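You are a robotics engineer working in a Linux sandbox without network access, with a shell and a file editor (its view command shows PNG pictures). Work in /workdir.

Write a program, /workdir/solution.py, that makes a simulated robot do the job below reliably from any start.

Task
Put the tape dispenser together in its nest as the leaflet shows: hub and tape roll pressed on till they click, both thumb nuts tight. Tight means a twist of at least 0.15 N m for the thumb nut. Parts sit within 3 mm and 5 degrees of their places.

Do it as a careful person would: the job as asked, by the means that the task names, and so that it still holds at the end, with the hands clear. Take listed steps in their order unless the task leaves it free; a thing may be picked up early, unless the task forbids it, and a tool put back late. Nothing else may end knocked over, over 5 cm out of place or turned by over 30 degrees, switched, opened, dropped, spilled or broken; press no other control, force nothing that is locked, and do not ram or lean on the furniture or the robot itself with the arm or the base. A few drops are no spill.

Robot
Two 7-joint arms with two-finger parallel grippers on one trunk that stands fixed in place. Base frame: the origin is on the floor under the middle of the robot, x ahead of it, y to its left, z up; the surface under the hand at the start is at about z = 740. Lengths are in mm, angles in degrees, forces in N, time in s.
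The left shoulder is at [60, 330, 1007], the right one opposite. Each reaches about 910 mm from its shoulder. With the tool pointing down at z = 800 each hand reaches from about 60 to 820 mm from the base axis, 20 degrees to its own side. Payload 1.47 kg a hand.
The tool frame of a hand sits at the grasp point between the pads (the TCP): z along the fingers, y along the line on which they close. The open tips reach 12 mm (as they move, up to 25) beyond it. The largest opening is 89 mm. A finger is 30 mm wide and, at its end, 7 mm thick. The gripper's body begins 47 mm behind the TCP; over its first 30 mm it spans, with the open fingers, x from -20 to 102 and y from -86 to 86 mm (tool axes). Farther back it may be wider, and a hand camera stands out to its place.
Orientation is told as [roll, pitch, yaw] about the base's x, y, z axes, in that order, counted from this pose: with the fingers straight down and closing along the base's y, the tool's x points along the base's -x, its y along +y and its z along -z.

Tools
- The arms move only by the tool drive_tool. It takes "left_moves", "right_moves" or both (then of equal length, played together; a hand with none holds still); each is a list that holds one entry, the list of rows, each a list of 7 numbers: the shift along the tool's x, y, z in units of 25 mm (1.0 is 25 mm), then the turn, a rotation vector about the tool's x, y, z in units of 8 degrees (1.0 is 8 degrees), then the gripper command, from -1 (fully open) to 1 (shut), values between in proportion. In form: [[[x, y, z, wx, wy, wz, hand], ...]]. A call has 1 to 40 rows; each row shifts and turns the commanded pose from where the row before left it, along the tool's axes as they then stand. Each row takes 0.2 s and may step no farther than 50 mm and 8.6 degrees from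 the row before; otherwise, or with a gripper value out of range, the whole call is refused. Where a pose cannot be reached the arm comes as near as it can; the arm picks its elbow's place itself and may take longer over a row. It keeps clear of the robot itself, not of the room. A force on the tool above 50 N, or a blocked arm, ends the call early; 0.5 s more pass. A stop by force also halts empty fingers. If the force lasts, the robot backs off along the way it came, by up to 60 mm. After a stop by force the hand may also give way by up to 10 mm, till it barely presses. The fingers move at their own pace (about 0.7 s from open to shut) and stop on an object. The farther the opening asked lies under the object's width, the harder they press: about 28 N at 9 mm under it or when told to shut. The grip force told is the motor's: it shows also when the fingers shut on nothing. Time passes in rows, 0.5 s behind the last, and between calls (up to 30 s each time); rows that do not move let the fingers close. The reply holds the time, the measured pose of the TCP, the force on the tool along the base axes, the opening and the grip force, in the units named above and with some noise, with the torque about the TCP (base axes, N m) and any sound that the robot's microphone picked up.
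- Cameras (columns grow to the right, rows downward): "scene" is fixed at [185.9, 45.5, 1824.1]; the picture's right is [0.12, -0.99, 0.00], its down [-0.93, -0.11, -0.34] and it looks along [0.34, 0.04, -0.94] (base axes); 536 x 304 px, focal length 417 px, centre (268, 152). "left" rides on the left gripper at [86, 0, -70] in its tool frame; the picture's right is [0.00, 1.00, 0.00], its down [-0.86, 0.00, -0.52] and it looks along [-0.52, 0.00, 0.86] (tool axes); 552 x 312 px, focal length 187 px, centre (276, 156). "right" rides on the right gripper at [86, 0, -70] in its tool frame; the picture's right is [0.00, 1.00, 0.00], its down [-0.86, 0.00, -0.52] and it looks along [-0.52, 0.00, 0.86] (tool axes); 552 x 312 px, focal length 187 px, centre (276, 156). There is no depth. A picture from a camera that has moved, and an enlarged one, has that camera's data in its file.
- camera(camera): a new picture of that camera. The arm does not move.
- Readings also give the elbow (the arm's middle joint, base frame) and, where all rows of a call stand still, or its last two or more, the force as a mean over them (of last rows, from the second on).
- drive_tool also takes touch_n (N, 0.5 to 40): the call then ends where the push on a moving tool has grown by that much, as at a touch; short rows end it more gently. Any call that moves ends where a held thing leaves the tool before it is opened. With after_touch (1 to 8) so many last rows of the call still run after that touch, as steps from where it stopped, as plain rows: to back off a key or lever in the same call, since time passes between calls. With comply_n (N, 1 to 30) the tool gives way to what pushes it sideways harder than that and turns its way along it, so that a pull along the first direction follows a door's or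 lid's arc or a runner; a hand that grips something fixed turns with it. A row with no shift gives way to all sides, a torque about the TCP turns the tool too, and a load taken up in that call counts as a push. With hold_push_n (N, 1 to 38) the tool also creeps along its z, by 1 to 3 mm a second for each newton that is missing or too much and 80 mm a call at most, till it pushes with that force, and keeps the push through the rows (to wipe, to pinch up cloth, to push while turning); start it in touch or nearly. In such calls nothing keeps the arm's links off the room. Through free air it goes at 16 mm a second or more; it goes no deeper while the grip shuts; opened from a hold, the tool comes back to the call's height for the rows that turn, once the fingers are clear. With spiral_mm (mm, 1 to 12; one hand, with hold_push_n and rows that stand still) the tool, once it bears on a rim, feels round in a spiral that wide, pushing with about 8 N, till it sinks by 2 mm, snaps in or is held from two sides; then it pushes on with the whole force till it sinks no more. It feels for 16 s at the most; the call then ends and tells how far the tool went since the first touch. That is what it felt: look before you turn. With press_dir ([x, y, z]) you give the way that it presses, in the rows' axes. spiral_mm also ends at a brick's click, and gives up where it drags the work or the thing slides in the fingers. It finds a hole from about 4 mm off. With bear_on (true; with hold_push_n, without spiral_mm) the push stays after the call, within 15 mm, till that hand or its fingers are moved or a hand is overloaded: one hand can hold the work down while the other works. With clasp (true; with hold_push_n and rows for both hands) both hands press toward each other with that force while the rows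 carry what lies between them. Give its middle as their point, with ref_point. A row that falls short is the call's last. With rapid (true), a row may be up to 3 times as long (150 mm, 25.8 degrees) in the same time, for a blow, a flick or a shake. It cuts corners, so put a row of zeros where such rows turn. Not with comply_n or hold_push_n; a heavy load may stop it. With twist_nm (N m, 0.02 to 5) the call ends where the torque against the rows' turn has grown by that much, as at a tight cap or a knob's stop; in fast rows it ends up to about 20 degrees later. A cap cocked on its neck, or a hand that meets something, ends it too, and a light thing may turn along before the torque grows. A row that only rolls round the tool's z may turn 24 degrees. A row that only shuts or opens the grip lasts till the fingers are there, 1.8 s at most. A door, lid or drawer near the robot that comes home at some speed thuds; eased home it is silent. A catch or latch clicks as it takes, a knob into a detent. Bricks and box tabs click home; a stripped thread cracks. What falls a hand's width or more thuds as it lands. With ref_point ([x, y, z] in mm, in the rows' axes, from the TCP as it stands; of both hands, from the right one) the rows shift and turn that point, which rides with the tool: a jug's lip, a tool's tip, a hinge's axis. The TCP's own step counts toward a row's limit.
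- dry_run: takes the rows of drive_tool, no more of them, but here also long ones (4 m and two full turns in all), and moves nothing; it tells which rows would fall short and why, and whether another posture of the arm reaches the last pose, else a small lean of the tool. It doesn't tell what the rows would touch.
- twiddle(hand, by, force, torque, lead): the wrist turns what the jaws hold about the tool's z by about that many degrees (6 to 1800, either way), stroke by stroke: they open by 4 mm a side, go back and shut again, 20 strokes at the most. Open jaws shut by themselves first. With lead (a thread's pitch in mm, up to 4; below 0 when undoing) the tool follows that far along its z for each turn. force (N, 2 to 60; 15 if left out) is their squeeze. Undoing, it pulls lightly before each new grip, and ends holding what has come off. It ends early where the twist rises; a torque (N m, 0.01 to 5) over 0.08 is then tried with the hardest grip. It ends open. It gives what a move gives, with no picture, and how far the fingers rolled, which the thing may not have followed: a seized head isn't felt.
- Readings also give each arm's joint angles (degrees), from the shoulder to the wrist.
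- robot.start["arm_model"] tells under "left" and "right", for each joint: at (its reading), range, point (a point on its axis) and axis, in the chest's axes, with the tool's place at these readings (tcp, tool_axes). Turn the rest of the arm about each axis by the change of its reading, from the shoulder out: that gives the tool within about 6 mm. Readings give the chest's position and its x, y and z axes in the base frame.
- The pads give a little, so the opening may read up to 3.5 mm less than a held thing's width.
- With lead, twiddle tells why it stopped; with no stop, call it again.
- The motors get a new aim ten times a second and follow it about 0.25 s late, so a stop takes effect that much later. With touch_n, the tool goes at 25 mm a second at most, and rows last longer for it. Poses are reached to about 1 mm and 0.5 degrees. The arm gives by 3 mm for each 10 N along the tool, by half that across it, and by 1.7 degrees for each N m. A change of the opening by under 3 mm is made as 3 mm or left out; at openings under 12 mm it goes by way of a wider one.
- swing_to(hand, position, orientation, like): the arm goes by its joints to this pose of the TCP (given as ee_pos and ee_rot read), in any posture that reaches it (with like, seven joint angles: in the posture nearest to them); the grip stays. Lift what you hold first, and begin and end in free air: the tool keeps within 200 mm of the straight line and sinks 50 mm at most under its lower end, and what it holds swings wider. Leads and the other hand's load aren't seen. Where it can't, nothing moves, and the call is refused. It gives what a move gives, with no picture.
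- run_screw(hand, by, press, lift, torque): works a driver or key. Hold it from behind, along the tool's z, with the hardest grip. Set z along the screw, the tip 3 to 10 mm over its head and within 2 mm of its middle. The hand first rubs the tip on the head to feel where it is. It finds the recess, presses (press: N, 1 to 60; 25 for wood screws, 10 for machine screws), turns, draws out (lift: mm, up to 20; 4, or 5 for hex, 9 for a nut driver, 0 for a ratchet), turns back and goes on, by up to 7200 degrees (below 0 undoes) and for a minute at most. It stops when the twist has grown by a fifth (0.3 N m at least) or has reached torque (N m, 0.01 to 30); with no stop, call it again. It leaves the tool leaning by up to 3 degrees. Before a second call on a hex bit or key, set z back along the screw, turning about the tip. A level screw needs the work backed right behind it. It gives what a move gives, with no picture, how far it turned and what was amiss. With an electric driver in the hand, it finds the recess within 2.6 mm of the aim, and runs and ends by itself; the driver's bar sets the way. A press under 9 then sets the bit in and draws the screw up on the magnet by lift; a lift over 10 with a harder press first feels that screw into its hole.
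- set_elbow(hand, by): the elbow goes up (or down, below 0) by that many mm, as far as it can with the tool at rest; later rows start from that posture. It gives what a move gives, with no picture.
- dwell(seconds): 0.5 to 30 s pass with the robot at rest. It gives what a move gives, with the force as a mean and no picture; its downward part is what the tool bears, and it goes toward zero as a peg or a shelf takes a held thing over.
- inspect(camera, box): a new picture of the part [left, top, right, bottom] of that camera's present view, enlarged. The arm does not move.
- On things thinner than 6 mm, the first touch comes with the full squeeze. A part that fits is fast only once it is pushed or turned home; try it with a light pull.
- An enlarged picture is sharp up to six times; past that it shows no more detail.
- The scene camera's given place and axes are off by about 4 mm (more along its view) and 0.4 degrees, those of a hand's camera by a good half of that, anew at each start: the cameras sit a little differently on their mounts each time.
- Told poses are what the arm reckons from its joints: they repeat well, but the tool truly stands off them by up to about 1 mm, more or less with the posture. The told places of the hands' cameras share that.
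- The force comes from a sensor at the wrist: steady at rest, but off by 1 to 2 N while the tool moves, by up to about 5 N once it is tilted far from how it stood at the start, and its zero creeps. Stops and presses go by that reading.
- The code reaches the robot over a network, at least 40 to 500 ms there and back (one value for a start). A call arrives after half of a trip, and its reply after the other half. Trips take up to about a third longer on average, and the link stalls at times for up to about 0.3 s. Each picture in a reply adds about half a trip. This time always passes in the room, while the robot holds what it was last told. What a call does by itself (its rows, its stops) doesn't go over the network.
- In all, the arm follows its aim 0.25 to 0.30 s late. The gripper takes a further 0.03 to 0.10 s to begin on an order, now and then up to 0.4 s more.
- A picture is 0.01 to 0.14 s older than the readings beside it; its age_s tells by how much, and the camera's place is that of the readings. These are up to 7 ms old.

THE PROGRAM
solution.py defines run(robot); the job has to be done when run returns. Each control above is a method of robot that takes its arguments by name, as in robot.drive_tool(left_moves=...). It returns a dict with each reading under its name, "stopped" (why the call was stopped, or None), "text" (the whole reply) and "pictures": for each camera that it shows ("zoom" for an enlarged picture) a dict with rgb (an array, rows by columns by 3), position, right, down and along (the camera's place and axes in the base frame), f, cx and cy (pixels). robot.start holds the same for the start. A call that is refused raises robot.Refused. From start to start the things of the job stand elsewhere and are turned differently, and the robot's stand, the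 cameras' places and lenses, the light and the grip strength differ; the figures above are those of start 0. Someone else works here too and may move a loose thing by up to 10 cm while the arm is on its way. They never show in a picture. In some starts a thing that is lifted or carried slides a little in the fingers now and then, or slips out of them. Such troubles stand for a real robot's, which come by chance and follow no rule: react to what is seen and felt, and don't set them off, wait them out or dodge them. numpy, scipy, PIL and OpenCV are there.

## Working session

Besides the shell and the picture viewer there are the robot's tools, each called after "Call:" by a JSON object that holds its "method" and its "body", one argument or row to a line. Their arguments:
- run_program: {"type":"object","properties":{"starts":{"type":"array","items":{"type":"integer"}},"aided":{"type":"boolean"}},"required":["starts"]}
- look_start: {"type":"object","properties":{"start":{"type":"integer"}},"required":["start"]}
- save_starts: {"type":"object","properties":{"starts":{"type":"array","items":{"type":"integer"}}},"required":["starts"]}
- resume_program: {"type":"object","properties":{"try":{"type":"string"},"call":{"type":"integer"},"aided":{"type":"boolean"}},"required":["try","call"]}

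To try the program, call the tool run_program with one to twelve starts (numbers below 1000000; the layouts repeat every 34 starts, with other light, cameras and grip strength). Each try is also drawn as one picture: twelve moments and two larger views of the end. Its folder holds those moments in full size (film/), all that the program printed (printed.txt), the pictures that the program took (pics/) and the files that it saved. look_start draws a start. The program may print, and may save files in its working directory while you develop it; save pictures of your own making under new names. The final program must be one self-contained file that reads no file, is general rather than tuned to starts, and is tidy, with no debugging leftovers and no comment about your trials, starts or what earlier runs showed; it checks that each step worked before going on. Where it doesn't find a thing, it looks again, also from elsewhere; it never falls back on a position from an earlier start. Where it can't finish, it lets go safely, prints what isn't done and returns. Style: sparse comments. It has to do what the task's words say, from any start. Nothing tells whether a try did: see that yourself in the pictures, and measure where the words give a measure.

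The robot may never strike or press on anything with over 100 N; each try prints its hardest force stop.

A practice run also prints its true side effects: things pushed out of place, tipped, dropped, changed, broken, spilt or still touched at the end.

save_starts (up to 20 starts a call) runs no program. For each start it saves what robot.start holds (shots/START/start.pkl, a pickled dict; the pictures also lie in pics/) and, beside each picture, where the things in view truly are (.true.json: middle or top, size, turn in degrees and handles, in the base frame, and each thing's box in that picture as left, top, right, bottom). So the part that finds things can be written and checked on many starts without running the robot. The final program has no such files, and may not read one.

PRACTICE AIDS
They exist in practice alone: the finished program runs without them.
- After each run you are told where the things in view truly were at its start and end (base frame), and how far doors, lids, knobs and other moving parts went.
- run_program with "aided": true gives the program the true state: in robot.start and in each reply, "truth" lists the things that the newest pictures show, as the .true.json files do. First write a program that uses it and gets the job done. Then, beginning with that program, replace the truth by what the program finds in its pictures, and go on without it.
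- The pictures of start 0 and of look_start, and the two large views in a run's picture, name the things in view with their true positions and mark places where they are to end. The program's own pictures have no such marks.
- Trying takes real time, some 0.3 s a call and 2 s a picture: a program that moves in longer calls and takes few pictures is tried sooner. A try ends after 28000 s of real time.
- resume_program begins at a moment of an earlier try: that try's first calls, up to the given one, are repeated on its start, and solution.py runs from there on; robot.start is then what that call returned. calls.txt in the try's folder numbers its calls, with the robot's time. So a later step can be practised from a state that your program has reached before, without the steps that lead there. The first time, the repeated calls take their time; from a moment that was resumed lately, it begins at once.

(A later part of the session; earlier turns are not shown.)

```bash
cd /workdir; ls; cat build.sh final.sh; wc -l src/*.py; ls dev; tail -60 solution.py
```

```text
build.sh
dev
final.sh
pics
runs
shots
solution.py
src
start0
#!/bin/sh
cd /workdir && cat src/[a-z]_*.py > solution.py && python -c "import solution"
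#!/bin/sh
cd /workdir && cat src/[a-y]_*.py | grep -vE '^\s+note\(' > ${1:-solution.py} && python -m py_compile ${1:-solution.py} && awk 'length>120{print "long",NR}' ${1:-solution.py} && wc -l ${1:-solution.py}
  192 src/a_geo.py
  107 src/b_parts.py
  318 src/c_vision.py
  229 src/d_arm.py
  798 src/e_job.py
   48 src/z_dev.py
 1692 total
a.png
a_geo_old.py
b.png
ba.py
base.py
body_b.py
body_leaf.py
body_press.py
body_side.py
body_swap.py
c.png
cal4.pkl
cases.py
d.png
d1.py
drop_hook.py
dropbuild.sh
e2.sh
ed.py
exp2.py
exp_head.py
exp_twist.py
f1.py
fake.py
head_t.py
head_x.py
layouts.pkl
lg.sh
lib.py
m0.png
m1.png
m2.png
mc.pkl
mc.txt
mkres.py
mont.py
nuts.py
ortho.py
rings.py
s.sh
show.py
side.py
sum.py
t1.py
t10.py
t11.py
t12.py
t13.py
t14.py
t15.py
t16.py
t17.py
t18.py
t19.py
t2.py
t20.py
t21.py
t22.py
t23.py
t24.py
t25.py
t26.py
t27.py
t28.py
t29.py
t3.py
t4.py
t5.py
t6.py
t7.py
t8.py
t9.py
t9b.py
tab.py
tail_noplate.py
tail_true.py
tilt.py
tilt2.py
tw.py
            a = ' '.join('%s=%s' % (q, len(v[0]) if q.endswith('moves') else _fmt(v)) for q, v in k.items())
            try: r = getattr(s.r, name)(**k)
            except s.Refused as e:
                _LOG.append('%d %s %s REFUSED %s' % (s.n, name, a, e)); raise
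            h = k.get('hand') or k.get('camera') or ('left' if 'left_moves' in k else 'right')
            keys = set(r)
            extra = [l for l in r['text'].splitlines() if not l.startswith(('left joints allow', 'right joints allow', 'left_', 'right_', 't:', 'chest', 'truth', 'stops so far'))]
            extra = ['TOUCH' if 'changed by as much as was asked' in l else l for l in extra]
            _LOG.append('%d %s %s -> t=%s %s | %s' % (s.n, name, a, r.get('t'), ' '.join(str(r.get(h + '_' + q)).replace(' ', '') for q in ('ee_pos', 'ee_rot', 'contact_force', 'wrist_torque', 'finger_gap', 'joint angles')) if name not in ('inspect', 'camera') else '', ' / '.join(extra) if name not in ('inspect', 'camera') else ''))
            for t in r.get('truth') or []:
                key = (t['name'], tuple(t['centre']), t['tilt'], t['yaw'])
                if key not in _TRUTH:
                    _TRUTH[key] = 1; _LOG.append('  truth %s %s tilt %s yaw %s' % key)
            return r
        return call
_run = run
def run(robot):
    t0 = _time.process_time()
    try: _run(_Spy(robot))
    except Exception:
        _LOG.append(_tb.format_exc()); print(_LOG[-1][-500:])
    _LOG.append('# cpu %.0f' % (_time.process_time() - t0))
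    open('log.txt', 'w').write('\n'.join(_LOG) + '\n'); _pk.dump(_NOTES, open('notes.pkl', 'wb'))

def _run(robot):
    robot.start=dict(robot.start); robot.start["arm_model"]={'left': {'at': [39.16, -15.96, -14.07, 116.05, -3.86, 79.53, -153.66], 'range': [[-175.0, 175.0], [-116.0, 118.0], [-175.0, 175.0], [-3.0, 181.0], [-175.0, 175.0], [-95.0, 178.0], [-175.0, 175.0]], 'point': [[60.0, 330.0, 0.0], [60.0, 330.0, 0.0], [-2.5, 380.9, 281.7], [43.6, 359.9, 295.7], [360.4, 209.0, 309.2], [360.4, 209.0, 309.2], [428.4, 175.2, 212.1]], 'axis': [[0.0, 0.0, -1.0], [0.6315, 0.7754, 0.0], [0.2132, -0.1737, -0.9614], [0.4314, 0.8997, -0.0668], [-0.8812, 0.4361, 0.1826], [0.4434, 0.8963, -0.0007], [0.0011, 0.0002, 1.0]], 'slides': [False, False, False, False, False, False, False], 'tcp': [428.2, 175.2, 62.3], 'tool_axes': [[-1.0, -0.0003, 0.0011], [-0.0003, 1.0, -0.0002], [-0.0011, -0.0002, -1.0]]}, 'right': {'at': [48.14, -18.23, -10.99, 119.33, -3.49, 78.59, -141.62], 'range': [[-175.0, 175.0], [-116.0, 118.0], [-175.0, 175.0], [-3.0, 181.0], [-175.0, 175.0], [-95.0, 178.0], [-175.0, 175.0]], 'point': [[60.0, -330.0, 0.0], [60.0, -330.0, 0.0], [-1.2, -398.3, 278.3], [38.9, -368.5, 294.4], [317.0, -154.2, 302.6], [317.0, -154.2, 302.6], [376.6, -107.0, 205.6]], 'axis': [[0.0, 0.0, 1.0], [-0.7448, 0.6673, 0.0], [-0.2088, -0.2331, 0.9498], [-0.6103, 0.7899, 0.0596], [0.7684, 0.6087, -0.1975], [-0.6209, 0.7839, -0.0001], [0.0003, 0.0001, -1.0]], 'slides': [False, False, False, False, False, False, False], 'tcp': [376.7, -107.0, 55.8], 'tool_axes': [[-1.0, -0.0001, -0.0003], [-0.0001, 1.0, 0.0001], [0.0003, 0.0001, -1.0]]}}
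    robot.start["pictures"]={side:robot.camera(camera=side)["pictures"][side] for side in ("left","right")}
    job=Job(robot)
    for arm in job.arms: arm.mount[:]={'right': [1.12, 0.2, 6.27, -0.22, 0.21, 0.11], 'left': [3.17, 1.89, -0.36, 0.05, -0.0, -0.05]}[arm.side]
    job.nest.pose=flat_pose(595.1,39.9,740,-90.0); job.nest.fitted=True
    for t in job.parts: t.pose=job.seat(t); t.fitted=True
    job.leaflet = apply(flat_pose(job.nest.pose[0, 3] + 215, job.nest.pose[1, 3], 740, 0), LEAFLET)
    play = Arm.play; st = {'nut': job.parts[-1]}
    def seen(arm):
        t = robot.camera(camera=arm.side).get('truth') or []
        n = min((x for x in t if x['name'] == 'thumb nut'), key=lambda x: np.hypot(*(x['centre'][:2] - arm.tool[:2, 3])))
        return n, ''.join(str(x['tilt']) for x in t if x['name'] in ('side plate', 'dispenser frame'))
    def play2(self, poses, **k):
        if 'twist_nm' in k and 'y' not in st:
            st.update(y=seen(self)[0]['yaw'], s=0)
        r = play(self, poses, **k)
        if 'twist_nm' in k and st['nut'].turned > 1950:
            tq = [l for l in _LOG if 'twist_nm' in l][-1].split('] [')[3].split(']')[0].split(',')[2]
            n, pl = seen(self)
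            guess = st['s'] or st['nut'].turned
            st['s'] = guess + (st['y'] - n['yaw'] - guess + 90) % 360 - 90
            print('%d:%s%s(%d,%d)' % (st['s'], pl, '' if r else '!', round(100 * float(tq)), round(self.force[2])), end=' ')
        return r
    Arm.play = play2
    def spin(arm, nut, n, by, up, yaw):
        T = pointing_down(apply(nut.pose, (4 + up + tip_reach(27)) * UP), yaw)
        job.travel(arm, job.aloft(T)); arm.asked_gap = 29; arm.settle(raised(T, 16)); arm.feel(-16 * UP)
        for i in range(n):
            arm.jaws(0); arm.play([T @ flat_pose(0, 0, 0, a) for a in steps(0, by, 12)])
            arm.jaws(27); arm.play([T @ flat_pose(0, 0, 0, a) for a in steps(by, 0, 22)])
            n, pl = seen(arm); print(n['yaw'], n['centre'][2], pl, end=' | ')
        job.let_go(arm); print()
    A, B = job.parts[-2:]
    spin(job.arms[1], B, 4, -120, 0, -60)
    st['nut'] = A; job.persist(job.install, A)
```

```bash
cd /workdir; cat src/e_job.py
```

```text
# ---------------------------------------------------------------- the job

Grip = namedtuple("Grip", "point along width play")
Plan = namedtuple("Plan", "cost arm grip hold opening start goal")


def cover_grip(angle, radius=53.8, z=41, width=4.7):
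    return Grip((*arc(radius, angle, angle, 1, COVER_AXIS)[0], z), angle + 90, width, 5)


# Where the fingertips take each part, the heading of the held faces, their distance and the room to let go.
GRIPS = {FRAME: [Grip((-75.2, 22.5, 33), 51, 5.9, 8)],
         HUB: [Grip((0, 0, 18), 0, 19.5, 8)],
         TAPE: [Grip((0, side * 42, 30), 0, 15, 8) for side in (1, -1)],
         SLEEVE: [Grip((0, 0, 30), 0, 13, 5)],
         ROLLER: [Grip((0, 0, 28), 0, 28, 6)],
         COVER: [cover_grip(angle) for angle in (80, 95, 65, 105, 50)],
         PLATE: [Grip((*RIB_MIDDLE, 5), RIB_HEADING, 12, 8), Grip((*RIB_MIDDLE, 5), RIB_HEADING + 90, 30, 6)],
         NUT: [Grip((0, 0, 2.5), 0, 23, 4)]}
# The grip on a toppled part, and how far past its point a corner of the fingers reaches.
RIGHTING = {SLEEVE: (Grip((0, 0, 28), 0, 13, 5), 4.8), ROLLER: (Grip((0, 0, 28), 0, 28, 6), 12),
            COVER: (cover_grip(30, 54.4, 32, 3.2), 10), NUT: (Grip((0, 0, 2.5), 0, 23, 4), 9.8)}
# Each part with its seat in the frame, in the leaflet's order.
STEPS = [(FRAME, (0, 0, 0)), (HUB, (0, 0, 5.7)), (TAPE, (0, 0, 7.7)), (SLEEVE, (*PIN, 5.7)), (ROLLER, (*STUD_A, 5.7)),
         (COVER, (*np.negative(COVER_AXIS), 5.7)), (PLATE, (*PLATE_AT, 57)),
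         (NUT, (*STUD_A, 60.5)), (NUT, (*STUD_B, 60.5))]
# How far over its seat a part meets its post, and how far over it the fingers let it go.
ENTRY = {FRAME: 5, HUB: 35.5, TAPE: 36, SLEEVE: 49.5, ROLLER: 67.5, COVER: 67.5, PLATE: 16, NUT: 12.5}
RELEASE = {FRAME: 0, HUB: 2, TAPE: 7, SLEEVE: 0, ROLLER: 0, COVER: 10, PLATE: 2, NUT: 7}
CLEAR_Z = TABLE_Z + 12 + STUD_TOP + 15
THREAD = 6  # turns of 1 mm that a thumb nut runs down
TIGHT = 0.18
GOOD_MATCH = 0.5


def plain_holds(grips, both_ways=True):
    """Ways to hold a part from above, as (cost, grip, tool pose in the grips' frame), the cheapest first."""
    found, yaws = [], (0, 180) if both_ways else (0,)
    for (rank, grip), yaw, tilt in product(enumerate(grips), yaws, (0, 10, -10, 20, -20, 28, 36, 44, 52)):
        low = 15 * np.sin(np.radians(tilt))
        T = pointing_down(grip.point, grip.along + yaw, tilt) @ pose((low, 0, -tip_reach(grip.width)))
        found.append((abs(tilt) + 2 * rank * both_ways, grip, raised(T, abs(low) - low ** 2 / 15)))
    return sorted(found, key=lambda hold: hold[0])


def shifting_holds(kind, rest):
    """Holds that move a toppled part as it lies: by its two ends or, if it is round, by its sides."""
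    lying = raised(kind.lying(rest, np.zeros(3), 0), -TABLE_Z)
    found = plain_holds([Grip((0, 0, 1.7), 0, GRIPS[kind][0].width, 6), Grip((0, 0, 1.7), 90, kind.height, 6)])
    if kind is COVER:
        wall, found = apply(lying, [cover_grip(angle).point for angle in (66, 110, 42, 130)]), []
        for slant in (0, 10, -10, 16, -16):  # a hand that leans sideways reaches farther, but one finger bites less
            finger = pose((0, np.sign(slant) * kind.height / 2, tip_reach(kind.height)))
            grips = [Grip((x, 0, 3 + abs(slant) / 5 if slant else max(z - 10, 3)), 0, kind.height, 6)
                     for x, _, z in wall if z > 1.2 * abs(slant)]
            found += [(cost + 6 * abs(slant), grip, T @ finger @ pose(R=turn((slant, 0, 0))) @ inv(finger))
                      for cost, grip, T in plain_holds(grips)]
    return [(cost, grip, inv(lying) @ T) for cost, grip, T in sorted(found, key=lambda hold: hold[0])]


def righting_holds(kind):
    """Slanted holds, with which a hand can have the part both lying and standing."""
    (grip, bite), found = RIGHTING[kind], []
    for yaw, tilt in product((0, 180) if kind.turns else (0,), (-44, -35, -27, 46, 55, 63, 70)):
        ahead = np.sign(tilt) * (bite - 15 * np.cos(np.radians(tilt)))
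        tip = flat_pose(*grip.point, grip.along + yaw) @ pointing_down((ahead, 0, 0), 0, tilt)
        found.append((0, grip, tip @ pose((0, 0, -tip_reach(grip.width)))))
    return found


def upending_holds():
    """Slanted holds that take an upside-down nut with one corner of the fingers, to stand it on its edge."""
    grip = GRIPS[NUT][0]
    return [(0, grip, NUT.flip @ pointing_down((-1, 0, 1.7), 0, tilt) @ pose((15, 0, -tip_reach(grip.width))))
            for tilt in (63, 55)]


def holds(kind, start, goal):
    if upside_down(goal):
        return [(cost, grip, kind.flip @ T) for cost, grip, T in plain_holds(GRIPS[kind], False)]
    if kind is NUT and upside_down(start):
        return upending_holds()
    if toppled(start) and kind in RIGHTING:
        return shifting_holds(kind, kind.rest_at(start)) if toppled(goal) else righting_holds(kind)
    return plain_holds(GRIPS[kind], bool(kind.turns))


def spins(kind, T):
    """The poses in which the part lies just as at T."""
    ends = [T] + [T @ kind.flip] * int(toppled(T) and kind in (SLEEVE, ROLLER))
    return [E @ flat_pose(0, 0, 0, yaw) for E in ends for yaw in range(0, 1 if kind.turns else 360, 15)]


class Thing:
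    def __init__(self, kind, seat=None):
        self.kind, self.seat, self.pose = kind, seat, None
        self.fitted, self.done, self.turned = False, False, 0

    @property
    def middle(self):
        return apply(self.pose, self.kind.middle)

    @property
    def corners(self):
        return apply(self.pose, self.kind.body.corners)


class Job:
    def __init__(self, robot):
        self.setbacks = (Trouble, robot.Refused, ValueError, cv2.error)
        self.arms = [Arm(robot, "left"), Arm(robot, "right")]
        self.parts = [Thing(kind, pose(seat)) for kind, seat in STEPS]
        self.frame, self.cover, self.plate = (thing for thing in self.parts if thing.kind in (FRAME, COVER, PLATE))
        self.nest = Thing(NEST)
        self.things = [self.nest, Thing(REST), *self.parts]
        self.leaflet = np.zeros((0, 3))

    def seat(self, thing):
        in_frame = self.frame.fitted and thing is not self.frame
        return (self.frame.pose if in_frame else self.nest.pose @ FRAME_IN_NEST) @ thing.seat

    def covers(self, *without):
        return [(t.pose, t.kind.body) for t in self.parts if t.fitted and t not in without]

    # ------------------------------------------------------------ getting about

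    def nearest(self, p, bias=40):
        """The arm nearest to p, with a bias for the one at work."""
        return min(self.arms, key=lambda arm: np.linalg.norm(arm.shoulder - p) + bias * same(arm.aim, arm.home))

    @staticmethod
    def aloft(T, gap=OPEN, load=None):
        """T, raised till the hand and the points it carries pass over everything."""
        low = min(lowest(T, gap), np.inf if load is None else apply(T, load)[:, 2].min())
        return raised(T, max(CLEAR_Z - low, 0))

    def travel(self, arm, T):
        """Goes to T over everything on the table, turning the hand well in front of the leaflet."""
        for other in self.arms:
            if other is not arm and T is not arm.home and not np.allclose(other.aim, other.home, atol=5):
                self.travel(other, other.home)
        load = apply(arm.held, arm.load.kind.body.corners) if arm.load else None
        ends = [self.aloft(E, arm.gap, load) for E in (arm.aim, T)]
        limit = self.leaflet[:, 0].min(initial=850) - 90
        inner = []
        if angle_between(T, arm.aim) > 30:
            inner = [pose((min(limit - E[0, 3], 0), 0, 0)) @ E for E in ends]
            erect = [self.aloft(straightened(E), arm.gap, load) for E in inner]
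            inner = [S if tilt_of(E) > 22 and arm.reaches(S) else E for E, S in zip(inner, erect)]
        route = [arm.aim, ends[0], *inner, ends[1], T]
        arm.move(*[B for A, B in zip(route, route[1:-1]) if not (same(A, B) or same(B, T))], T)
        if not arm.load and abs(arm.joints[2]) > 25:
            arm.swing(T)

    # ------------------------------------------------------------ looking

    def scan(self, arm, x, y, height=390):
        """A view down on the table round (x, y), from a place that neither folds nor stretches the arm."""
        for stand in range(int(np.clip(x, 490, 770)), 480, -10):
            T = pointing_down((stand, y, TABLE_Z + height), 0, 15 + heading((height, x - stand)))
            T = T @ pose(-arm.eye[:3, 3])
            if T[0, 3] < 600 or arm.reaches(T):
                break
        self.travel(arm, T)
        return arm.look(apply(T @ arm.eye, [(0, -72, 100), (0, 8, 100)]))

    def spot(self, views):
        """Updates the loose things that show in the views."""
        loose = [thing for thing in self.things if not thing.fitted]
        found = [(quality, kind, T, view.camera[:3, 3]) for kind in KINDS if any(t.kind is kind for t in loose)
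                 for view in views for quality, T in detect(view, kind) if quality > GOOD_MATCH]
        known = [thing for thing in self.things if thing.fitted]
        for quality, kind, T, eye in sorted(found, key=lambda f: -f[0]):
            points = apply(T, kind.patch.corners[::4])
            if any(t.kind.body.hit(apply(inv(t.pose), eye), apply(inv(t.pose), points), 1.3).mean() > 0.6
                   for t in known if t.kind.colour != "wood" or kind.colour == "wood"):
                continue
            middle = apply(T, kind.middle)
            twice = distance_to([t.middle for t in known if t.kind is kind], middle) < kind.radius
            if twice or behind(self.leaflet, eye, middle) or abs(middle[1]) > 640:
                continue
            moves = [(25 if t.pose is None else np.linalg.norm(t.middle - middle), k)
                     for k, t in enumerate(loose) if t.kind is kind]
            if moves and (min(moves)[0] <= 25 or (quality > 0.7 and min(moves)[0] < 130)):
                known.append(loose.pop(min(moves)[1]))
                known[-1].pose = T
                note("spot", kind.name, quality, T)

    def survey(self):
        """Finds the nest, the leaflet and the parts, and how each camera sits."""
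        views = [self.scan(arm, x, y * arm.sign) for arm in self.arms
                 for x, y in ((410, 300), (590, 300), (750, 300), (720 if arm.sign > 0 else 450, 0))]
        self.leaflet = find_leaflet(views)
        for x, y in ((600, 0), (530, -100), (670, -100), (670, 120), (530, 120)):
            views.append(self.scan(self.arms[y <= 0], x, y))
            quality, nest = max((f for view in views for f in detect(view, NEST)), key=lambda f: f[0], default=(0, 0))
            if quality > GOOD_MATCH:
                break
        else:
            raise Trouble("the nest was not found")
        self.nest.pose, self.nest.fitted = nest, True
        for arm in self.arms[::-1]:
            away, close = self.nest.middle - arm.shoulder, []
            x, y, _ = self.nest.middle - unit(away * (1, 1, 0)) * max(np.hypot(*away[:2]) - 650, 0)
            for roll, height in ((90, 250), (90, 150), (0, 150), (-90, 150), (-90, 250)):
                self.travel(arm, pointing_down((x, y, TABLE_Z + height), heading(away) + roll))
                close.append(arm.look(self.nest.corners))
            self.nest.pose = calibrate(arm.mount, self.nest.pose, close)
            note("calibrated", arm.side, arm.mount, self.nest.pose, np.mean([agreement(NEST.marks, self.nest.pose, view) for view in close]))
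            if np.mean([agreement(NEST.marks, self.nest.pose, view) for view in close]) < GOOD_MATCH:
                arm.mount[:] = 0
                raise Trouble(f"the {arm.side} camera does not make out the nest")
        self.spot(views)
        note("survey", self.leaflet.min(0, initial=9999), self.leaflet.max(0, initial=0), views=views, items=[(t.pose, t.kind) for t in self.things if t.pose is not None])

    def views_of(self, p, radius, covers=()):
        """Up to three views, from places well apart, down on what lies round the point p."""
        arm, options, eyes, views = self.nearest(p), [], [], []
        for x, y, roll, tilt in product(range(-200, 121, 40), range(-120, 121, 40), (0, 60, -60), (15, 30, 45)):
            eye = np.array([p[0] + x, p[1] + y, TABLE_Z + 250])
            T = pointing_down(eye, heading(eye - arm.shoulder) + roll, tilt) @ pose(-arm.eye[:3, 3])
            u, v, w = apply(inv(T @ arm.eye), p)
            if abs(u) < w and -0.55 * w < v < 0.1 * w:
                options.append((np.hypot(x, y) + abs(roll) + 2 * tilt, eye, T))
        for _, eye, T in sorted(options, key=lambda option: option[0]):
            if len(eyes) < 3 and distance_to(eyes, eye) > 75 and self.rate(arm, T, OPEN, self.leaflet, 10):
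                self.travel(arm, T)
                eyes.append(eye)
                views.append(arm.look(p + grid((radius, radius), (radius, radius))[:, :3], covers))
        return views

    def examine(self, kind, T):
        """Looks closely whether a part lies at about T. Gives the quality and its pose."""
        views = self.views_of(apply(T, kind.middle), kind.radius + 5)
        if len(views) < 2:
            return 0, T
        quality, T = fit_freely(kind, T, views)
        note("examine", kind.name, quality, T, views=views, items=[(T, kind)])
        return quality, T

    def search(self, thing, near):
        """Looks for a part from one place after another, starting nearest to where it was."""
        kind, seat, thing.pose = thing.kind, self.seat(thing), None
        others = [(t.pose, t.kind.body) for t in self.parts if t.pose is not None and t.kind.colour == kind.colour]
        others += [(self.nest.pose, Shape((12, 17, *RIM)))] * (kind.colour == "grey")
        places = [(x, y) for x in (380, 510, 640, 770, 890) for y in range(-450, 451, 100)]
        views, tried, best = [], [], (0, None)
        guesses = [(1, raised(seat, 6))] if distance_to(near, seat[:3, 3]) < 60 else []
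        for x, y in sorted(places, key=lambda p: np.hypot(*(p - near[:2]))):
            views.append(self.scan(self.arms[int(y + 110 * np.sign(near[1]) < 0)], x, y, 350))
            self.spot(views[-1:])
            note("search", kind.name, x, y, views=views[-1:], items=[(t.pose, t.kind) for t in self.things if t.pose is not None])
            guesses += detect_fallen(views, kind, others, self.leaflet)
            guesses += [] if thing.pose is None else [(0.9, thing.pose)]
            thing.pose, enough = None, max(0.75 - 0.01 * len(views), 0.55)
            for quality, T in sorted(guesses, key=lambda guess: -guess[0]):
                fresh = distance_to(tried, apply(T, kind.middle)) > 4
                if fresh and best[0] < enough and quality > max(0.7 - 0.05 * len(views), 0.35):
                    tried.append(apply(T, kind.middle))
                    best = max(best, self.examine(kind, T), key=lambda found: found[0])
            quality, T = best
            if quality >= enough:
                off, slack = (inv(seat) @ T)[:3, 3], 20 if kind in (HUB, TAPE, NUT) else 2
                thing.fitted = np.hypot(*off[:2]) < 2 and off[2] < slack and lean(T) < 2 and not kind.turns
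< truncated lines 267-493 >
...art, which takes it to its seat or to a free spot on the way there. Where no hand
        gets at it, a neighbour is moved instead. Tells whether the part was moved."""
        goal = raised(self.seat(thing), RELEASE[thing.kind])
        plan = not (aside or toppled(thing.pose)) and self.plan(thing, thing.pose, [goal])
        relay = (not plan or plan.cost > 33 or lean(thing.pose) > 20) and self.relay(thing, goal)
        plan = relay or plan
        if not plan:
            near = [t for t in self.parts if t is not thing and not t.fitted and t.pose is not None
                    and distance_to(t.corners, thing.middle) < 80]
            if aside or not near:
                raise Trouble(f"no hand can take the {thing.kind.name}")
            self.persist(lambda t: self.bring(t, True), min(near, key=lambda t: distance_to(t.corners, thing.middle)))
            return False
        note("plan", thing.kind.name, "relay" if relay else "", plan.cost, plan.arm.side, plan.grip.along, tilt_of(plan.hold), plan.opening, plan.goal)
        if not self.sight(thing, plan):
            return False
        self.pick(thing, plan)
        if relay:
            self.set_down(plan.arm, plan.goal)
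            if np.allclose(plan.goal[2, :3], ON_END[2]):
                self.search(thing, thing.middle)
        else:
            self.insert(thing, plan)
            self.rise(thing)
        return True

    # ------------------------------------------------------------ driving home

    def stances(self, thing, tip, gap, step=15):
        """For each arm and heading, the cost and the pose of an upright hand with its fingertips at `tip`."""
        points = self.obstacles(thing, tip)
        for arm in self.arms:
            ahead = heading(tip - arm.shoulder)
            poses = [pointing_down(tip + tip_reach(gap) * UP, ahead + roll) for roll in range(-135, 136, step)]
            yield arm, [(self.rate(arm, T, gap, points, 2, 40), T) for T in poses]

    def press_home(self, thing):
        kind = thing.kind
        gap = 0 if kind is HUB else OPEN
        top = apply(thing.pose, UP * kind.height)
        options = [(cost + np.linalg.norm(T - arm.aim) / 100, arm, T)
                   for arm, rated in self.stances(thing, top, gap) for cost, T in rated if cost]
        if not options:
            raise Lost(f"no hand can press the {kind.name}")
        _, arm, T = min(options, key=lambda option: option[0])

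        def clicked():
            return any(sound in a.heard for a in self.arms for sound in ("snap", "click"))

        self.travel(arm, self.aloft(T))
        arm.jaws(gap)
        arm.settle(raised(T, 24))
        if arm.feel(-32 * UP, 4, 3):
            raise Trouble(f"the {kind.name} is not where it was put")
        note("top", arm.tool[2, 3] - T[2, 3])
        arm.press(clicked)
        note("pressed", clicked(), arm.tool[2, 3] - T[2, 3])
        self.let_go(arm)
        if not clicked():
            raise Trouble(f"the {kind.name} has not clicked")

    def seated(self):
        """Measures where the assembled dispenser is. Tells whether it sits in the nest."""
        views = self.views_of(self.nest.middle, 135)
        nest, _ = fit(NEST.marks, self.nest.pose, views, (1, 1, 1, 0, 0, 0.2))
        T, _ = fit(ASSEMBLED_MARKS[1:], raised(self.seat(self.frame), 2), views, (9, 9, 3, 0, 0, 0), 3,
                   tries=grid((60, 1.5), (60, 1.5)))
        T = max((T @ flat_pose(0, 0, 0, yaw) for yaw in range(-100, 100)),
                key=lambda F: sum(agreement(ASSEMBLED_MARKS[:1], F, view) for view in views))
        T, match = fit(ASSEMBLED_MARKS, T, views, (2, 2, 2, 1, 1, 2))
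        off = np.abs(apply(inv(nest @ FRAME_IN_NEST) @ T, FRAME.body.corners) - FRAME.body.corners).max()
        note("seated", inv(self.nest.pose) @ nest, inv(nest @ FRAME_IN_NEST) @ T, off, match, views=views, shapes=[(T, s.source) for s, _ in ASSEMBLED_MARKS])
        if match.mean() < GOOD_MATCH - 0.1:
            raise Trouble("the dispenser was not found")
        for thing in self.parts:
            if thing.fitted:
                thing.pose = (self.seat(self.frame) if off < 2.8 else T) @ thing.seat
        return off < 2.8

    def reseat(self, plate):
        """Tells whether the dispenser sits in the nest. If it rides on the rim, it is set back by the plate's rib."""
        if self.seated():
            return True
        plan = self.plan(plate, plate.pose, [self.seat(self.frame) @ plate.seat])
        if not plan:
            raise Trouble("no hand can put the dispenser back into its nest")
        arm = plan.arm
        note("plan", "dispenser", plan.cost, plan.arm.side, plan.grip.along, tilt_of(plan.hold), plan.opening, plan.goal)
        self.travel(arm, self.aloft(plan.start @ plan.hold))
        self.pick(plate, plan)
        arm.load, home = None, plan.goal @ inv(arm.held)
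        arm.settle(raised(home, 7))
        arm.feel(-9 * UP, 8, 2.5)
        note("down", inv(home) @ arm.tool, arm.force)
        if arm.tool[2, 3] > home[2, 3] + 2:
            arm.spiral()
            note("spiral", inv(home) @ arm.tool, arm.force)
        self.let_go(arm, plan.grip.play)
        return False

    def tighten(self, nut):
        """Runs the nut down in strokes that keep the fingers clear of the plate's rib, till it is tight."""
        if nut.turned:
            self.persist(self.reseat, self.plate)
            self.rise(nut)
        grip = GRIPS[NUT][0]
        gap = grip.width + grip.play
        arcs = [(arm, [T for _, T in run]) for arm, rated in self.stances(nut, apply(nut.pose, 4 * UP), gap, 3)
                for free, run in groupby(rated, lambda r: bool(r[0])) if free]
        arm, arc_poses = max(arcs, key=lambda a: min(len(a[1]), 49) - abs(a[0].roll(a[1][len(a[1]) // 2])) / 100
                             - np.linalg.norm(a[1][0] - a[0].aim) / 200)
        middle, stroke = arc_poses[len(arc_poses) // 2], min(3 * (len(arc_poses) - 1), 144)
        self.travel(arm, self.aloft(middle))
        first = middle @ flat_pose(0, 0, 0, -stroke / 2)

        def thread_left():
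            return max(THREAD - nut.turned / 360, 0)

        def twist(angle, step, torque, push=0):
            """One stroke. Tells whether it met that torque."""
            nonlocal first
            unloaded = arm.force
            if push:
                arm.bear(push)
                note("bear", arm.tool[:3, 3] - first[:3, 3], arm.force - unloaded)
            arm.jaws(0)
            free = arm.play([arm.aim @ flat_pose(0, 0, a / 360, a) for a in steps(0, angle, step)], twist_nm=torque)
            angle = turn_vector(first[:3, :3].T @ arm.tool[:3, :3])[2]
            nut.turned += angle
            note("stroke", nut.turned, angle, free, arm.force - unloaded, arm.gap, arm.heard)
            if abs(arm.gap - grip.width) > 3 or not (free or "torque" in arm.stopped):
                raise Trouble("the thumb nut has jumped")
            if free and not push:
                first = pose(0.1 * np.clip(arm.force - unloaded, -3, 3) * (1, 1, 0)) @ first
            arm.jaws(gap)
            arm.play([raised(first, thread_left()) @ flat_pose(0, 0, 0, a) for a in steps(angle, 0, 22)])
            arm.aim = raised(arm.aim, 0.5 * (arm.tool - arm.aim)[2, 3])
            return not free

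        arm.asked_gap = gap + 2
        arm.settle(raised(first, 20))
        if not arm.feel((thread_left() - 20) * UP):
            raise Trouble("the fingers met something at the thumb nut")
        limit, stiff = max(nut.turned + 180, (THREAD + 0.5) * 360), False
        while nut.turned < limit and not stiff:
            stiff = twist(stroke, 23 if thread_left() > 1 else 6, 0.12) and twist(30, 2, TIGHT)
        if stiff and nut is self.parts[-1]:
            # This nut draws the plate askew and jams on it, unless a fingertip holds the plate level.
            first = min((pointing_down(first[:3, 3], heading(nut.pose[:, 0]) + yaw) for yaw in (82, -98)),
                        key=lambda T: abs(arm.roll(T)))
            arm.move(first)
            stalls = []
            while len(stalls) < 20 and stalls[-3:] != [True] * 3:
                stalls.append(twist(24, 2, 0.3, 9))
        for _ in range(2 * stiff):
            twist(40, 2, 0.5)
        tight = stiff and twist(30, 2, TIGHT)
        self.let_go(arm)
        if not (tight and self.seated() and (self.rise(nut) < 2 or thread_left() < 0.5)):
            raise Trouble("the thumb nut does not get tight")

    def cover_angle(self, cover, arm):
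        """How far the cover, which swings freely on its stud, stands out from its place."""
        above = apply(self.seat(cover), (0, 0, 150))
        self.travel(arm, pointing_down(above, heading(above - arm.shoulder)) @ pose((-50, 0, 0)))
        self.sight_seat(cover, arm)
        seat = self.seat(cover)
        view = arm.look(apply(seat, COVER.body.corners), self.covers(self.frame, cover))
        T, _ = fit([(face(50, COVER_WALL), PLAIN)], seat, [view], (0.3, 0.3, 0.3, 0, 0, 4), 1,
                   seat @ pose((*COVER_EYE, 0)), grid(0, 0, 0, 0, 0, (8, 0.4)))
        note("cover", inv(seat) @ T, _, views=[view], shapes=[(T, face(50, COVER_WALL).source)])
        return heading((inv(seat) @ T)[:, 0])

    def nudge(self, cover, arm, angle, goal, gap=50):
        """Swings the cover from one angle to another with one pad: inward by its back, outward by its free end."""
        at, middle, yaw = (45, (56 - gap / 2, 0), 90) if angle > 0 else (22.5, (64.9 - 0.9 * angle, gap / 2), 0)
        eye = pose((*COVER_EYE, 0))
        hand = inv(eye) @ flat_pose(*COVER_AXIS, 44 + tip_reach(gap), at) @ pointing_down((*middle, 0), yaw)
        touch, end = (self.seat(cover) @ eye @ flat_pose(0, 0, 0, a) @ hand for a in (angle, goal))
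        run_up, spin = touch[:3, :3] @ (2.5, 4, 0), flat_pose(0, 0, 0, 180 * (abs(arm.roll(end)) > 90))
        arm.asked_gap = gap
        self.travel(arm, self.aloft(pose(run_up) @ touch @ spin, gap))
        arm.settle(pose(run_up + 11 * UP) @ touch @ spin)
        arm.feel(-11 * UP, 6)
        note("nudge down", inv(touch @ spin) @ arm.tool, arm.force)
        if arm.tool[2, 3] < touch[2, 3] + 3.5:
            arm.play(arm.line(arm.aim, touch @ spin, 2) + arm.line(touch @ spin, end @ spin, 1), touch_n=10)
            note("nudge", inv(end @ spin) @ arm.tool, arm.force)
            arm.withdraw(run_up)
        self.let_go(arm)

    def align_cover(self, cover):
        arm, goals = self.nearest(apply(cover.pose, cover_grip(45).point), 0), [0, 0]
        angle = self.cover_angle(cover, arm)
        for _ in range(4):
            if abs(angle) < 1.2:
                return
            inward = int(angle > 0)
            self.nudge(cover, arm, angle, goals[inward])
            angle = self.cover_angle(cover, arm)
            goals[inward] -= np.clip(angle, -1, 1)
        raise Trouble("the palm cover stands askew")

    # ------------------------------------------------------------ the whole

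    def recover(self):
        """Frees the hands after a setback; a part that is still held goes back to where it lay."""
        for arm in self.arms:
            if not (arm.load and arm.gap < 1):
                arm.balked.append(arm.tool)
            if arm.load and arm.gap > 1:
                arm.withdraw(10 * UP)
                self.set_down(arm, arm.load.pose)
            elif arm.load:
                arm.load.pose = arm.tool @ arm.held
            self.let_go(arm)

    def persist(self, step, thing):
        """Repeats a step on a part till it is through, finding the part anew after each setback."""
        near, setback, history = self.nest.middle, None, []
        for _ in range(16):
            try:
                if setback:
                    self.recover()
                if thing.pose is not None:
                    near = thing.middle
                if not thing.fitted and (setback or thing.pose is None):
                    setback = None
                    self.search(thing, near)
                    near = thing.middle
                if step(thing):
                    return
            except self.setbacks as trouble:
                note("TROUBLE", trouble, "" if isinstance(trouble, Trouble) else _tb.format_exc())
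                setback = trouble
                history.append(str(trouble))
                if history.count(history[-1]) > 3:
                    break
        raise Lost(setback or f"the {thing.kind.name} could not be taken")

    def clear_away(self, thing):
        """Takes a part out of the room that the dispenser needs."""
        room = Shape((0, 90, grown(FRAME_OUTLINE, 16)))
        points = apply(inv(self.seat(self.frame)) @ thing.pose, thing.kind.body.points)
        thing.fitted = False
        if not room.hit(1e4 * UP, points, 1).any():
            return True
        self.bring(thing, aside=True)
        return False

    def install(self, thing):
        if not thing.fitted:
            self.bring(thing)
        if thing.fitted:
            finish = {HUB: self.press_home, TAPE: self.press_home, COVER: self.align_cover, NUT: self.tighten}
            if thing.kind in finish:
                finish[thing.kind](thing)
            for arm in self.arms:
                arm.heard = ""
            thing.done = True
        return thing.done

    def begin(self):
        for arm in self.arms:
            y = arm.sign * np.clip(arm.sign * arm.tool[1, 3], 300, 450)
            arm.move(pose((400, y, TABLE_Z + 320), arm.tool[:3, :3]))
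        for arm in self.arms:
            arm.swing(arm.home)
        self.survey()

    def do(self):
        try:
            self.begin()
        except self.setbacks:
            note("TROUBLE", _tb.format_exc())
            self.begin()
        for thing in self.parts[1:]:
            if thing.pose is not None or thing.kind is not NUT:  # a nut can lie hidden under the plate
                self.persist(self.clear_away, thing)
        for thing in self.parts:
            self.persist(self.install, thing)
        self.cover.done = False  # tightening can shake it out of place
        self.persist(self.install, self.cover)

    def park(self):
        """Puts down what is still held and takes the hands away."""
        for arm in sorted(self.arms, key=lambda a: not a.load):
            try:
                if arm.load:
                    self.recover()
                self.let_go(arm)
                self.travel(arm, arm.home)
            except self.setbacks as trouble:
                print(f"The {arm.side} arm is not parked: {trouble}.")


def run(robot):
    job = Job(robot)
    try:
        job.do()
    except (Lost, *job.setbacks) as trouble:
        note("Lost:", trouble)
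        print(f"Stopped: {trouble}.")
    job.park()
    left = [thing.kind.name for thing in job.parts if not thing.done]
    print(f"Not done: {', '.join(left)}." if left else "The dispenser is assembled.")
```

```bash
cd /workdir; sed -n 265,495p src/e_job.py
```

```text
                off, slack = (inv(seat) @ T)[:3, 3], 20 if kind in (HUB, TAPE, NUT) else 2
                thing.fitted = np.hypot(*off[:2]) < 2 and off[2] < slack and lean(T) < 2 and not kind.turns
                thing.pose = seat if thing.fitted else T
                return
        raise Trouble(f"the {kind.name} was not found")

    def sight(self, thing, plan):
        """Measures a part from over its grasp. Tells whether the plan still holds."""
        arm, kind = plan.arm, thing.kind
        over = self.aloft(plan.start @ plan.hold)
        aside = pose(-60 * unit(over[:3, 0] * (1, 1, 0))) @ over
        if not self.rate(arm, aside, OPEN, self.leaflet, 10):
            aside = pose(-50 * unit((over[:3, 3] - arm.shoulder) * (1, 1, 0))) @ over
        views = []
        for T in (aside, over):
            self.travel(arm, T)
            views.append(arm.look(thing.corners))
        wide = arm.look()
        tilt = 8 if kind is PLATE or 1 < lean(plan.start) % 90 < 89 else 0
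        spread = (6, 6, 4 if tilt else 1.5, tilt, tilt, 5 if kind.turns or toppled(plan.start) else 0)
        T, match = fit(kind.marks_at(plan.start), plan.start, views, spread, 4, pose(thing.middle),
                       grid((8, 0.8), (8, 0.8), (3, 1.5)))
        note("sight", kind.name, T, inv(plan.start) @ T, match, views=views + [wide], items=[(T, kind)])
        self.spot([wide])
        T = raised(T, max(kind.sunk(T), 0))
        if kind is NUT and not toppled(T) and agreement(NUT_COLLAR, T, views[1]) > 0.2:
            T = T @ kind.flip
        thing.pose = T if match.min() > GOOD_MATCH - 0.1 * toppled(T) else None
        points = self.obstacles(thing, T[:3, 3])
        return thing.pose is T and self.rate(arm, T @ plan.hold, plan.opening, points, 0.5, CLEAR_Z - T[2, 3])

    def in_hand(self, arm):
        """Measures how the held part lies in the fingers, where it is likelier to slide than to swivel."""
        kind, expected = arm.load.kind, arm.tool @ arm.held
        if arm.gap < 1:
            raise Trouble(f"the {kind.name} slipped out")
        view, needed = arm.look(apply(expected, kind.body.corners)), GOOD_MATCH - 0.1
        for swivel, tries in ((0.4, grid(0, (1.5, 0.75), (12, 0.6))), (1.5, grid((3, 1), (1, 1), (18, 1), 0, (20, 2)))):
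            T, (match,) = fit(kind.marks_at(expected), expected, [view], (0.6, 1, 2, 0.5, swivel, 1), 2,
                              arm.tool @ pose((0, 0, 17)), tries)
            if match > needed:
                note("in hand", pose((0, 0, -17)) @ inv(arm.tool) @ T @ inv(expected) @ arm.tool @ pose((0, 0, 17)), match, arm.gap, views=[view], items=[(T, kind)], held=arm.held, tool=arm.tool)
                arm.held, needed = inv(arm.tool) @ T, match + 0.06

    def sight_seat(self, thing, arm):
        """Measures, from where the hand is now, the nest and the frame in it."""
        covers = self.covers(self.frame) + ([(arm.tool @ arm.held, thing.kind.body)] if arm.load else [])
        view = arm.look(self.nest.corners, covers + self.covers())
        nest, (match,) = fit(NEST.marks, self.nest.pose, [view], (1, 1, 0, 0, 0, 0.2))
        note("nest", inv(self.nest.pose) @ nest, match)
        if match > GOOD_MATCH:
            self.nest.pose = nest
        if not self.frame.fitted:
            return
        view.covers[1:], T = covers, self.nest.pose @ FRAME_IN_NEST
        self.frame.pose, _ = fit(NESTED_FRAME_MARKS, T, [view], (0.5, 0.5, 0, 0, 0, 0.3), 1, T @ pose(FRAME.middle),
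                                 grid((1, 0.5), (1, 0.5)))
        note("frame", inv(T) @ self.frame.pose, _, views=[view], items=[(self.frame.pose, FRAME)])

    # ------------------------------------------------------------ planning

    def obstacles(self, without, near):
        points = np.vstack([self.leaflet] + [apply(t.pose, t.kind.body.points) for t in self.things
                                             if t is not without and t.pose is not None])
        distance = np.linalg.norm(points[:, :2] - near[:2], axis=1)
        return points[distance < 130 + 1.3 * (points[:, 2] - TABLE_Z)]

    @staticmethod
    def rate(arm, T, gap, points, least=0.5, lift=0):
        """The cost of having the hand at T and `lift` over it, or None where it can't be."""
        if tilt_of(T) > 72 or not (arm.reaches(T) and arm.reaches(raised(T, lift))):
            return None
        room = clearance(T, gap, points[points[:, 2] > lowest(T, gap) - 10])
        balks = sum(angle_between(T, B) < 20 and distance_to(B[:3, 3], T[:3, 3]) < 70 for B in arm.balked)
        cost = (arm.roll(T) / 100) ** 2 + max(tilt_of(T) - 40, 0) / 5 + 12 / min(room + 1, 10) + 10 * balks
        return cost if room > least else None

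    def plan(self, thing, start, goals):
        """The cheapest way to take the part from `start` to one of the goals, or None."""
        kind, best = thing.kind, None
        here = self.obstacles(thing, start[:3, 3])
        there = [self.obstacles(thing, goal[:3, 3]) for goal in goals]

        def ways(arm, hold, place, gap, points):
            return [(cost, gap, T) for T in spins(kind, place)
                    if (cost := self.rate(arm, T @ hold, gap, points, 0.5, CLEAR_Z - T[2, 3]))]

        for (cost, grip, hold), arm in product(holds(kind, start, goals[0]), self.arms):
            if best and best.cost < cost + 2.4:
                break
            picks = [(c + extra, gap, T) for extra, spare in ((0, 18), (3, 7))
                     for c, gap, T in ways(arm, hold, start, grip.width + spare, here)]
            puts = picks and [way for goal, points in zip(goals, there)
                              for way in ways(arm, hold, goal, grip.width + grip.play, points)]
            if puts:
                pick, put = (min(options, key=lambda way: way[0]) for options in (picks, puts))
                if not best or cost + pick[0] + put[0] < best.cost:
                    best = Plan(cost + pick[0] + put[0], arm, grip, hold, pick[1], pick[2], put[2])
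        return best

    def relay(self, thing, goal):
        """A plan that puts the part on a free spot from which it gets on: standing if that can be, else lying.
        An arched cover is tipped over its end, from where it rolls onto its back."""
        kind = thing.kind
        taken = np.vstack([apply(t.pose, t.kind.body.points) for t in self.things if t.pose is not None])
        places = [np.array([x, y, TABLE_Z]) for x in range(380, 740, 40) for y in range(-360, 361, 40)]
        places = [place for place in places if distance_to(taken, place) > max(kind.radius + 10, 40)]
        centre = (450, 0.5 * thing.middle[1] * toppled(thing.pose))
        places = sorted(places, key=lambda p: distance_to(p, centre) - min(distance_to(taken, p), 120))[:10]
        lifts = (0, 3, 6, 12) if kind is NUT and toppled(thing.pose) else (0,)
        rests = kind.rests[:1 + toppled(thing.pose)] + [ON_HEAD] * int(kind is NUT and upside_down(thing.pose))
        if kind.rest_at(thing.pose) is ARCHED:
            rests = [ON_END, ARCHED]

        def lays(k, place):
            yaws = range(0, 360, 90) if k else range(0, kind.turns or 1, 45)
            return [kind.lying(rests[k], place, yaw) for yaw in yaws]

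        for (k, rest), place in product(enumerate(rests), places):
            puts, onward = lays(k, place), [raised(T, min(lifts[-1], 6)) for T in lays(k - 1, place)] if k else [goal]
            for lift, T in product(lifts, puts):
                first = self.plan(thing, thing.pose, [raised(T, lift)])
                if first and rest is ON_END:
                    if distance_to(taken, place + 50 * T[:3, 1]) > 60:
                        return first
                elif first and (second := self.plan(thing, T, onward)) and (second.cost < 25 or rest is ARCHED):
                    return first
        return None

    # ------------------------------------------------------------ handling

    def pick(self, thing, plan):
        arm, kind = plan.arm, thing.kind
        grasp = thing.pose @ plan.hold
        way = thing.pose[:3, 2] * (kind.height - plan.grip.point[2] + 8)
        if toppled(thing.pose):
            way = 35 * unit(UP - grasp[2, 1] * grasp[:3, 1])
        arm.asked_gap = plan.opening
        arm.settle(pose(way) @ grasp)
        if not arm.feel(-way):
            short = np.linalg.norm(arm.tool[:3, 3] - grasp[:3, 3])
            if short > 3:
                raise Trouble(f"the fingers met something at the {kind.name}")
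            arm.move(raised(arm.aim, 0.7))
        arm.jaws(0)
        if abs(arm.gap - plan.grip.width) > 2.5:
            arm.jaws(plan.opening)
            raise Trouble(f"the fingers missed the {kind.name}")
        x, _, z = (inv(arm.tool) @ grasp)[:3, 3]
        arm.load, arm.held, arm.heard = thing, pose((x, 0, z)) @ inv(plan.hold), ""
        note("closed", arm.gap, inv(arm.tool) @ grasp)
        arm.move(pose(12 * unit(way)) @ arm.aim, stride=8)

    def carry(self, arm, goal):
        """Takes the held part over a goal and looks how it lies in the fingers."""
        self.travel(arm, self.aloft(goal @ inv(arm.held), arm.gap, apply(arm.held, arm.load.kind.body.corners)))
        self.in_hand(arm)

    @staticmethod
    def let_go(arm, play=5):
        if arm.asked_gap == 0 and arm.gap > 1:
            arm.jaws(arm.gap + play)
        arm.load = None
        if lowest(arm.tool, arm.gap) < CLEAR_Z - 2:
            arm.withdraw(UP * (CLEAR_Z - lowest(arm.tool, arm.gap)))
        if arm.asked_gap < OPEN or arm.gap < OPEN - 5:
            arm.jaws(OPEN)

    def set_down(self, arm, goal):
        thing = arm.load
        self.carry(arm, goal)
        if arm.play(arm.line(arm.aim, raised(goal, 6) @ inv(arm.held)), touch_n=6):
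            arm.feel(-10 * UP, 3, 1.5)
        self.let_go(arm, 10)
        thing.pose = raised(goal, thing.kind.sunk(goal))

    def insert(self, thing, plan):
        arm, kind = plan.arm, thing.kind
        spin = pose(R=(inv(self.seat(thing)) @ plan.goal)[:3, :3])

        def tool_at(height):
            return raised(self.seat(thing) @ spin, height) @ inv(arm.held)

        def height():
            return (arm.tool @ arm.held)[2, 3] - self.seat(thing)[2, 3]

        self.carry(arm, plan.goal)
        end = RELEASE[kind] - (0 if kind is TAPE else 2)
        for attempt in range(4):
            arm.lower(tool_at(ENTRY[kind] + 15))
            self.sight_seat(thing, arm)
            self.in_hand(arm)
            arm.settle(tool_at(ENTRY[kind] + 2.5))
            for force in (4, 8):
                arm.feel(UP * (end - height()), force, 2.5)
                note("down", inv(self.seat(thing) @ spin) @ arm.tool @ arm.held, arm.force)
                if not RELEASE[kind] + 3 < height() < ENTRY[kind] - 3:
                    break
            if height() > RELEASE[kind] + 3 and (attempt or height() < ENTRY[kind] - 0.5):
                arm.spiral()
                note("spiral", inv(self.seat(thing) @ spin) @ arm.tool @ arm.held, arm.force)
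            if height() < RELEASE[kind] + 3 or (kind in (HUB, TAPE) and height() < 20):
                return self.let_go(arm, plan.grip.play)
            arm.withdraw(UP * (ENTRY[kind] + 8 - height()))
        raise Trouble(f"the {kind.name} does not go on")

    def rise(self, thing):
        """Looks how far over its seat a part lies. A part that isn't there counts as loose again."""
        kind, seat = thing.kind, self.seat(thing)
        marks = NESTED_FRAME_MARKS if kind is FRAME else kind.marks
        pivot = seat @ pose((*COVER_EYE, 0)) if kind is COVER else seat
        above = apply(seat, kind.middle + 120 * UP)
        for elsewhere in (False, True):
            arm = self.nearest(above, 0 if elsewhere else 1000)
            if elsewhere:
                self.travel(arm, pointing_down(above, heading(above - arm.shoulder)) @ pose((60, 0, 0)))
            view = arm.look(apply(seat, kind.body.corners), self.covers(self.frame, thing))
            T, (match,) = fit(marks, seat, [view], (0.5, 0.5, 4, 0.2, 0.2, 3 if kind.turns else 0), 3, pivot,
                              grid((1, 1), (1, 1), (20, 1), 0, 0, (6, 1.5) if kind is COVER else 0))
            note("confirm", inv(seat) @ T, match, views=[view], items=[(T, kind)])
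            if match > GOOD_MATCH - 0.15:
                thing.fitted = True
                thing.pose = flat_pose(*T[:2, 3], seat[2, 3], heading(T[:, 0])) if kind is FRAME else seat
                return T[2, 3] - seat[2, 3]
        thing.fitted, thing.turned = False, 0
        raise Trouble(f"the {kind.name} is not at its seat")

    def bring(self, thing, aside=False):
        """One pick of the part, which takes it to its seat or to a free spot on the way there. Where no hand
        gets at it, a neighbour is moved instead. Tells whether the part was moved."""
        goal = raised(self.seat(thing), RELEASE[thing.kind])
```

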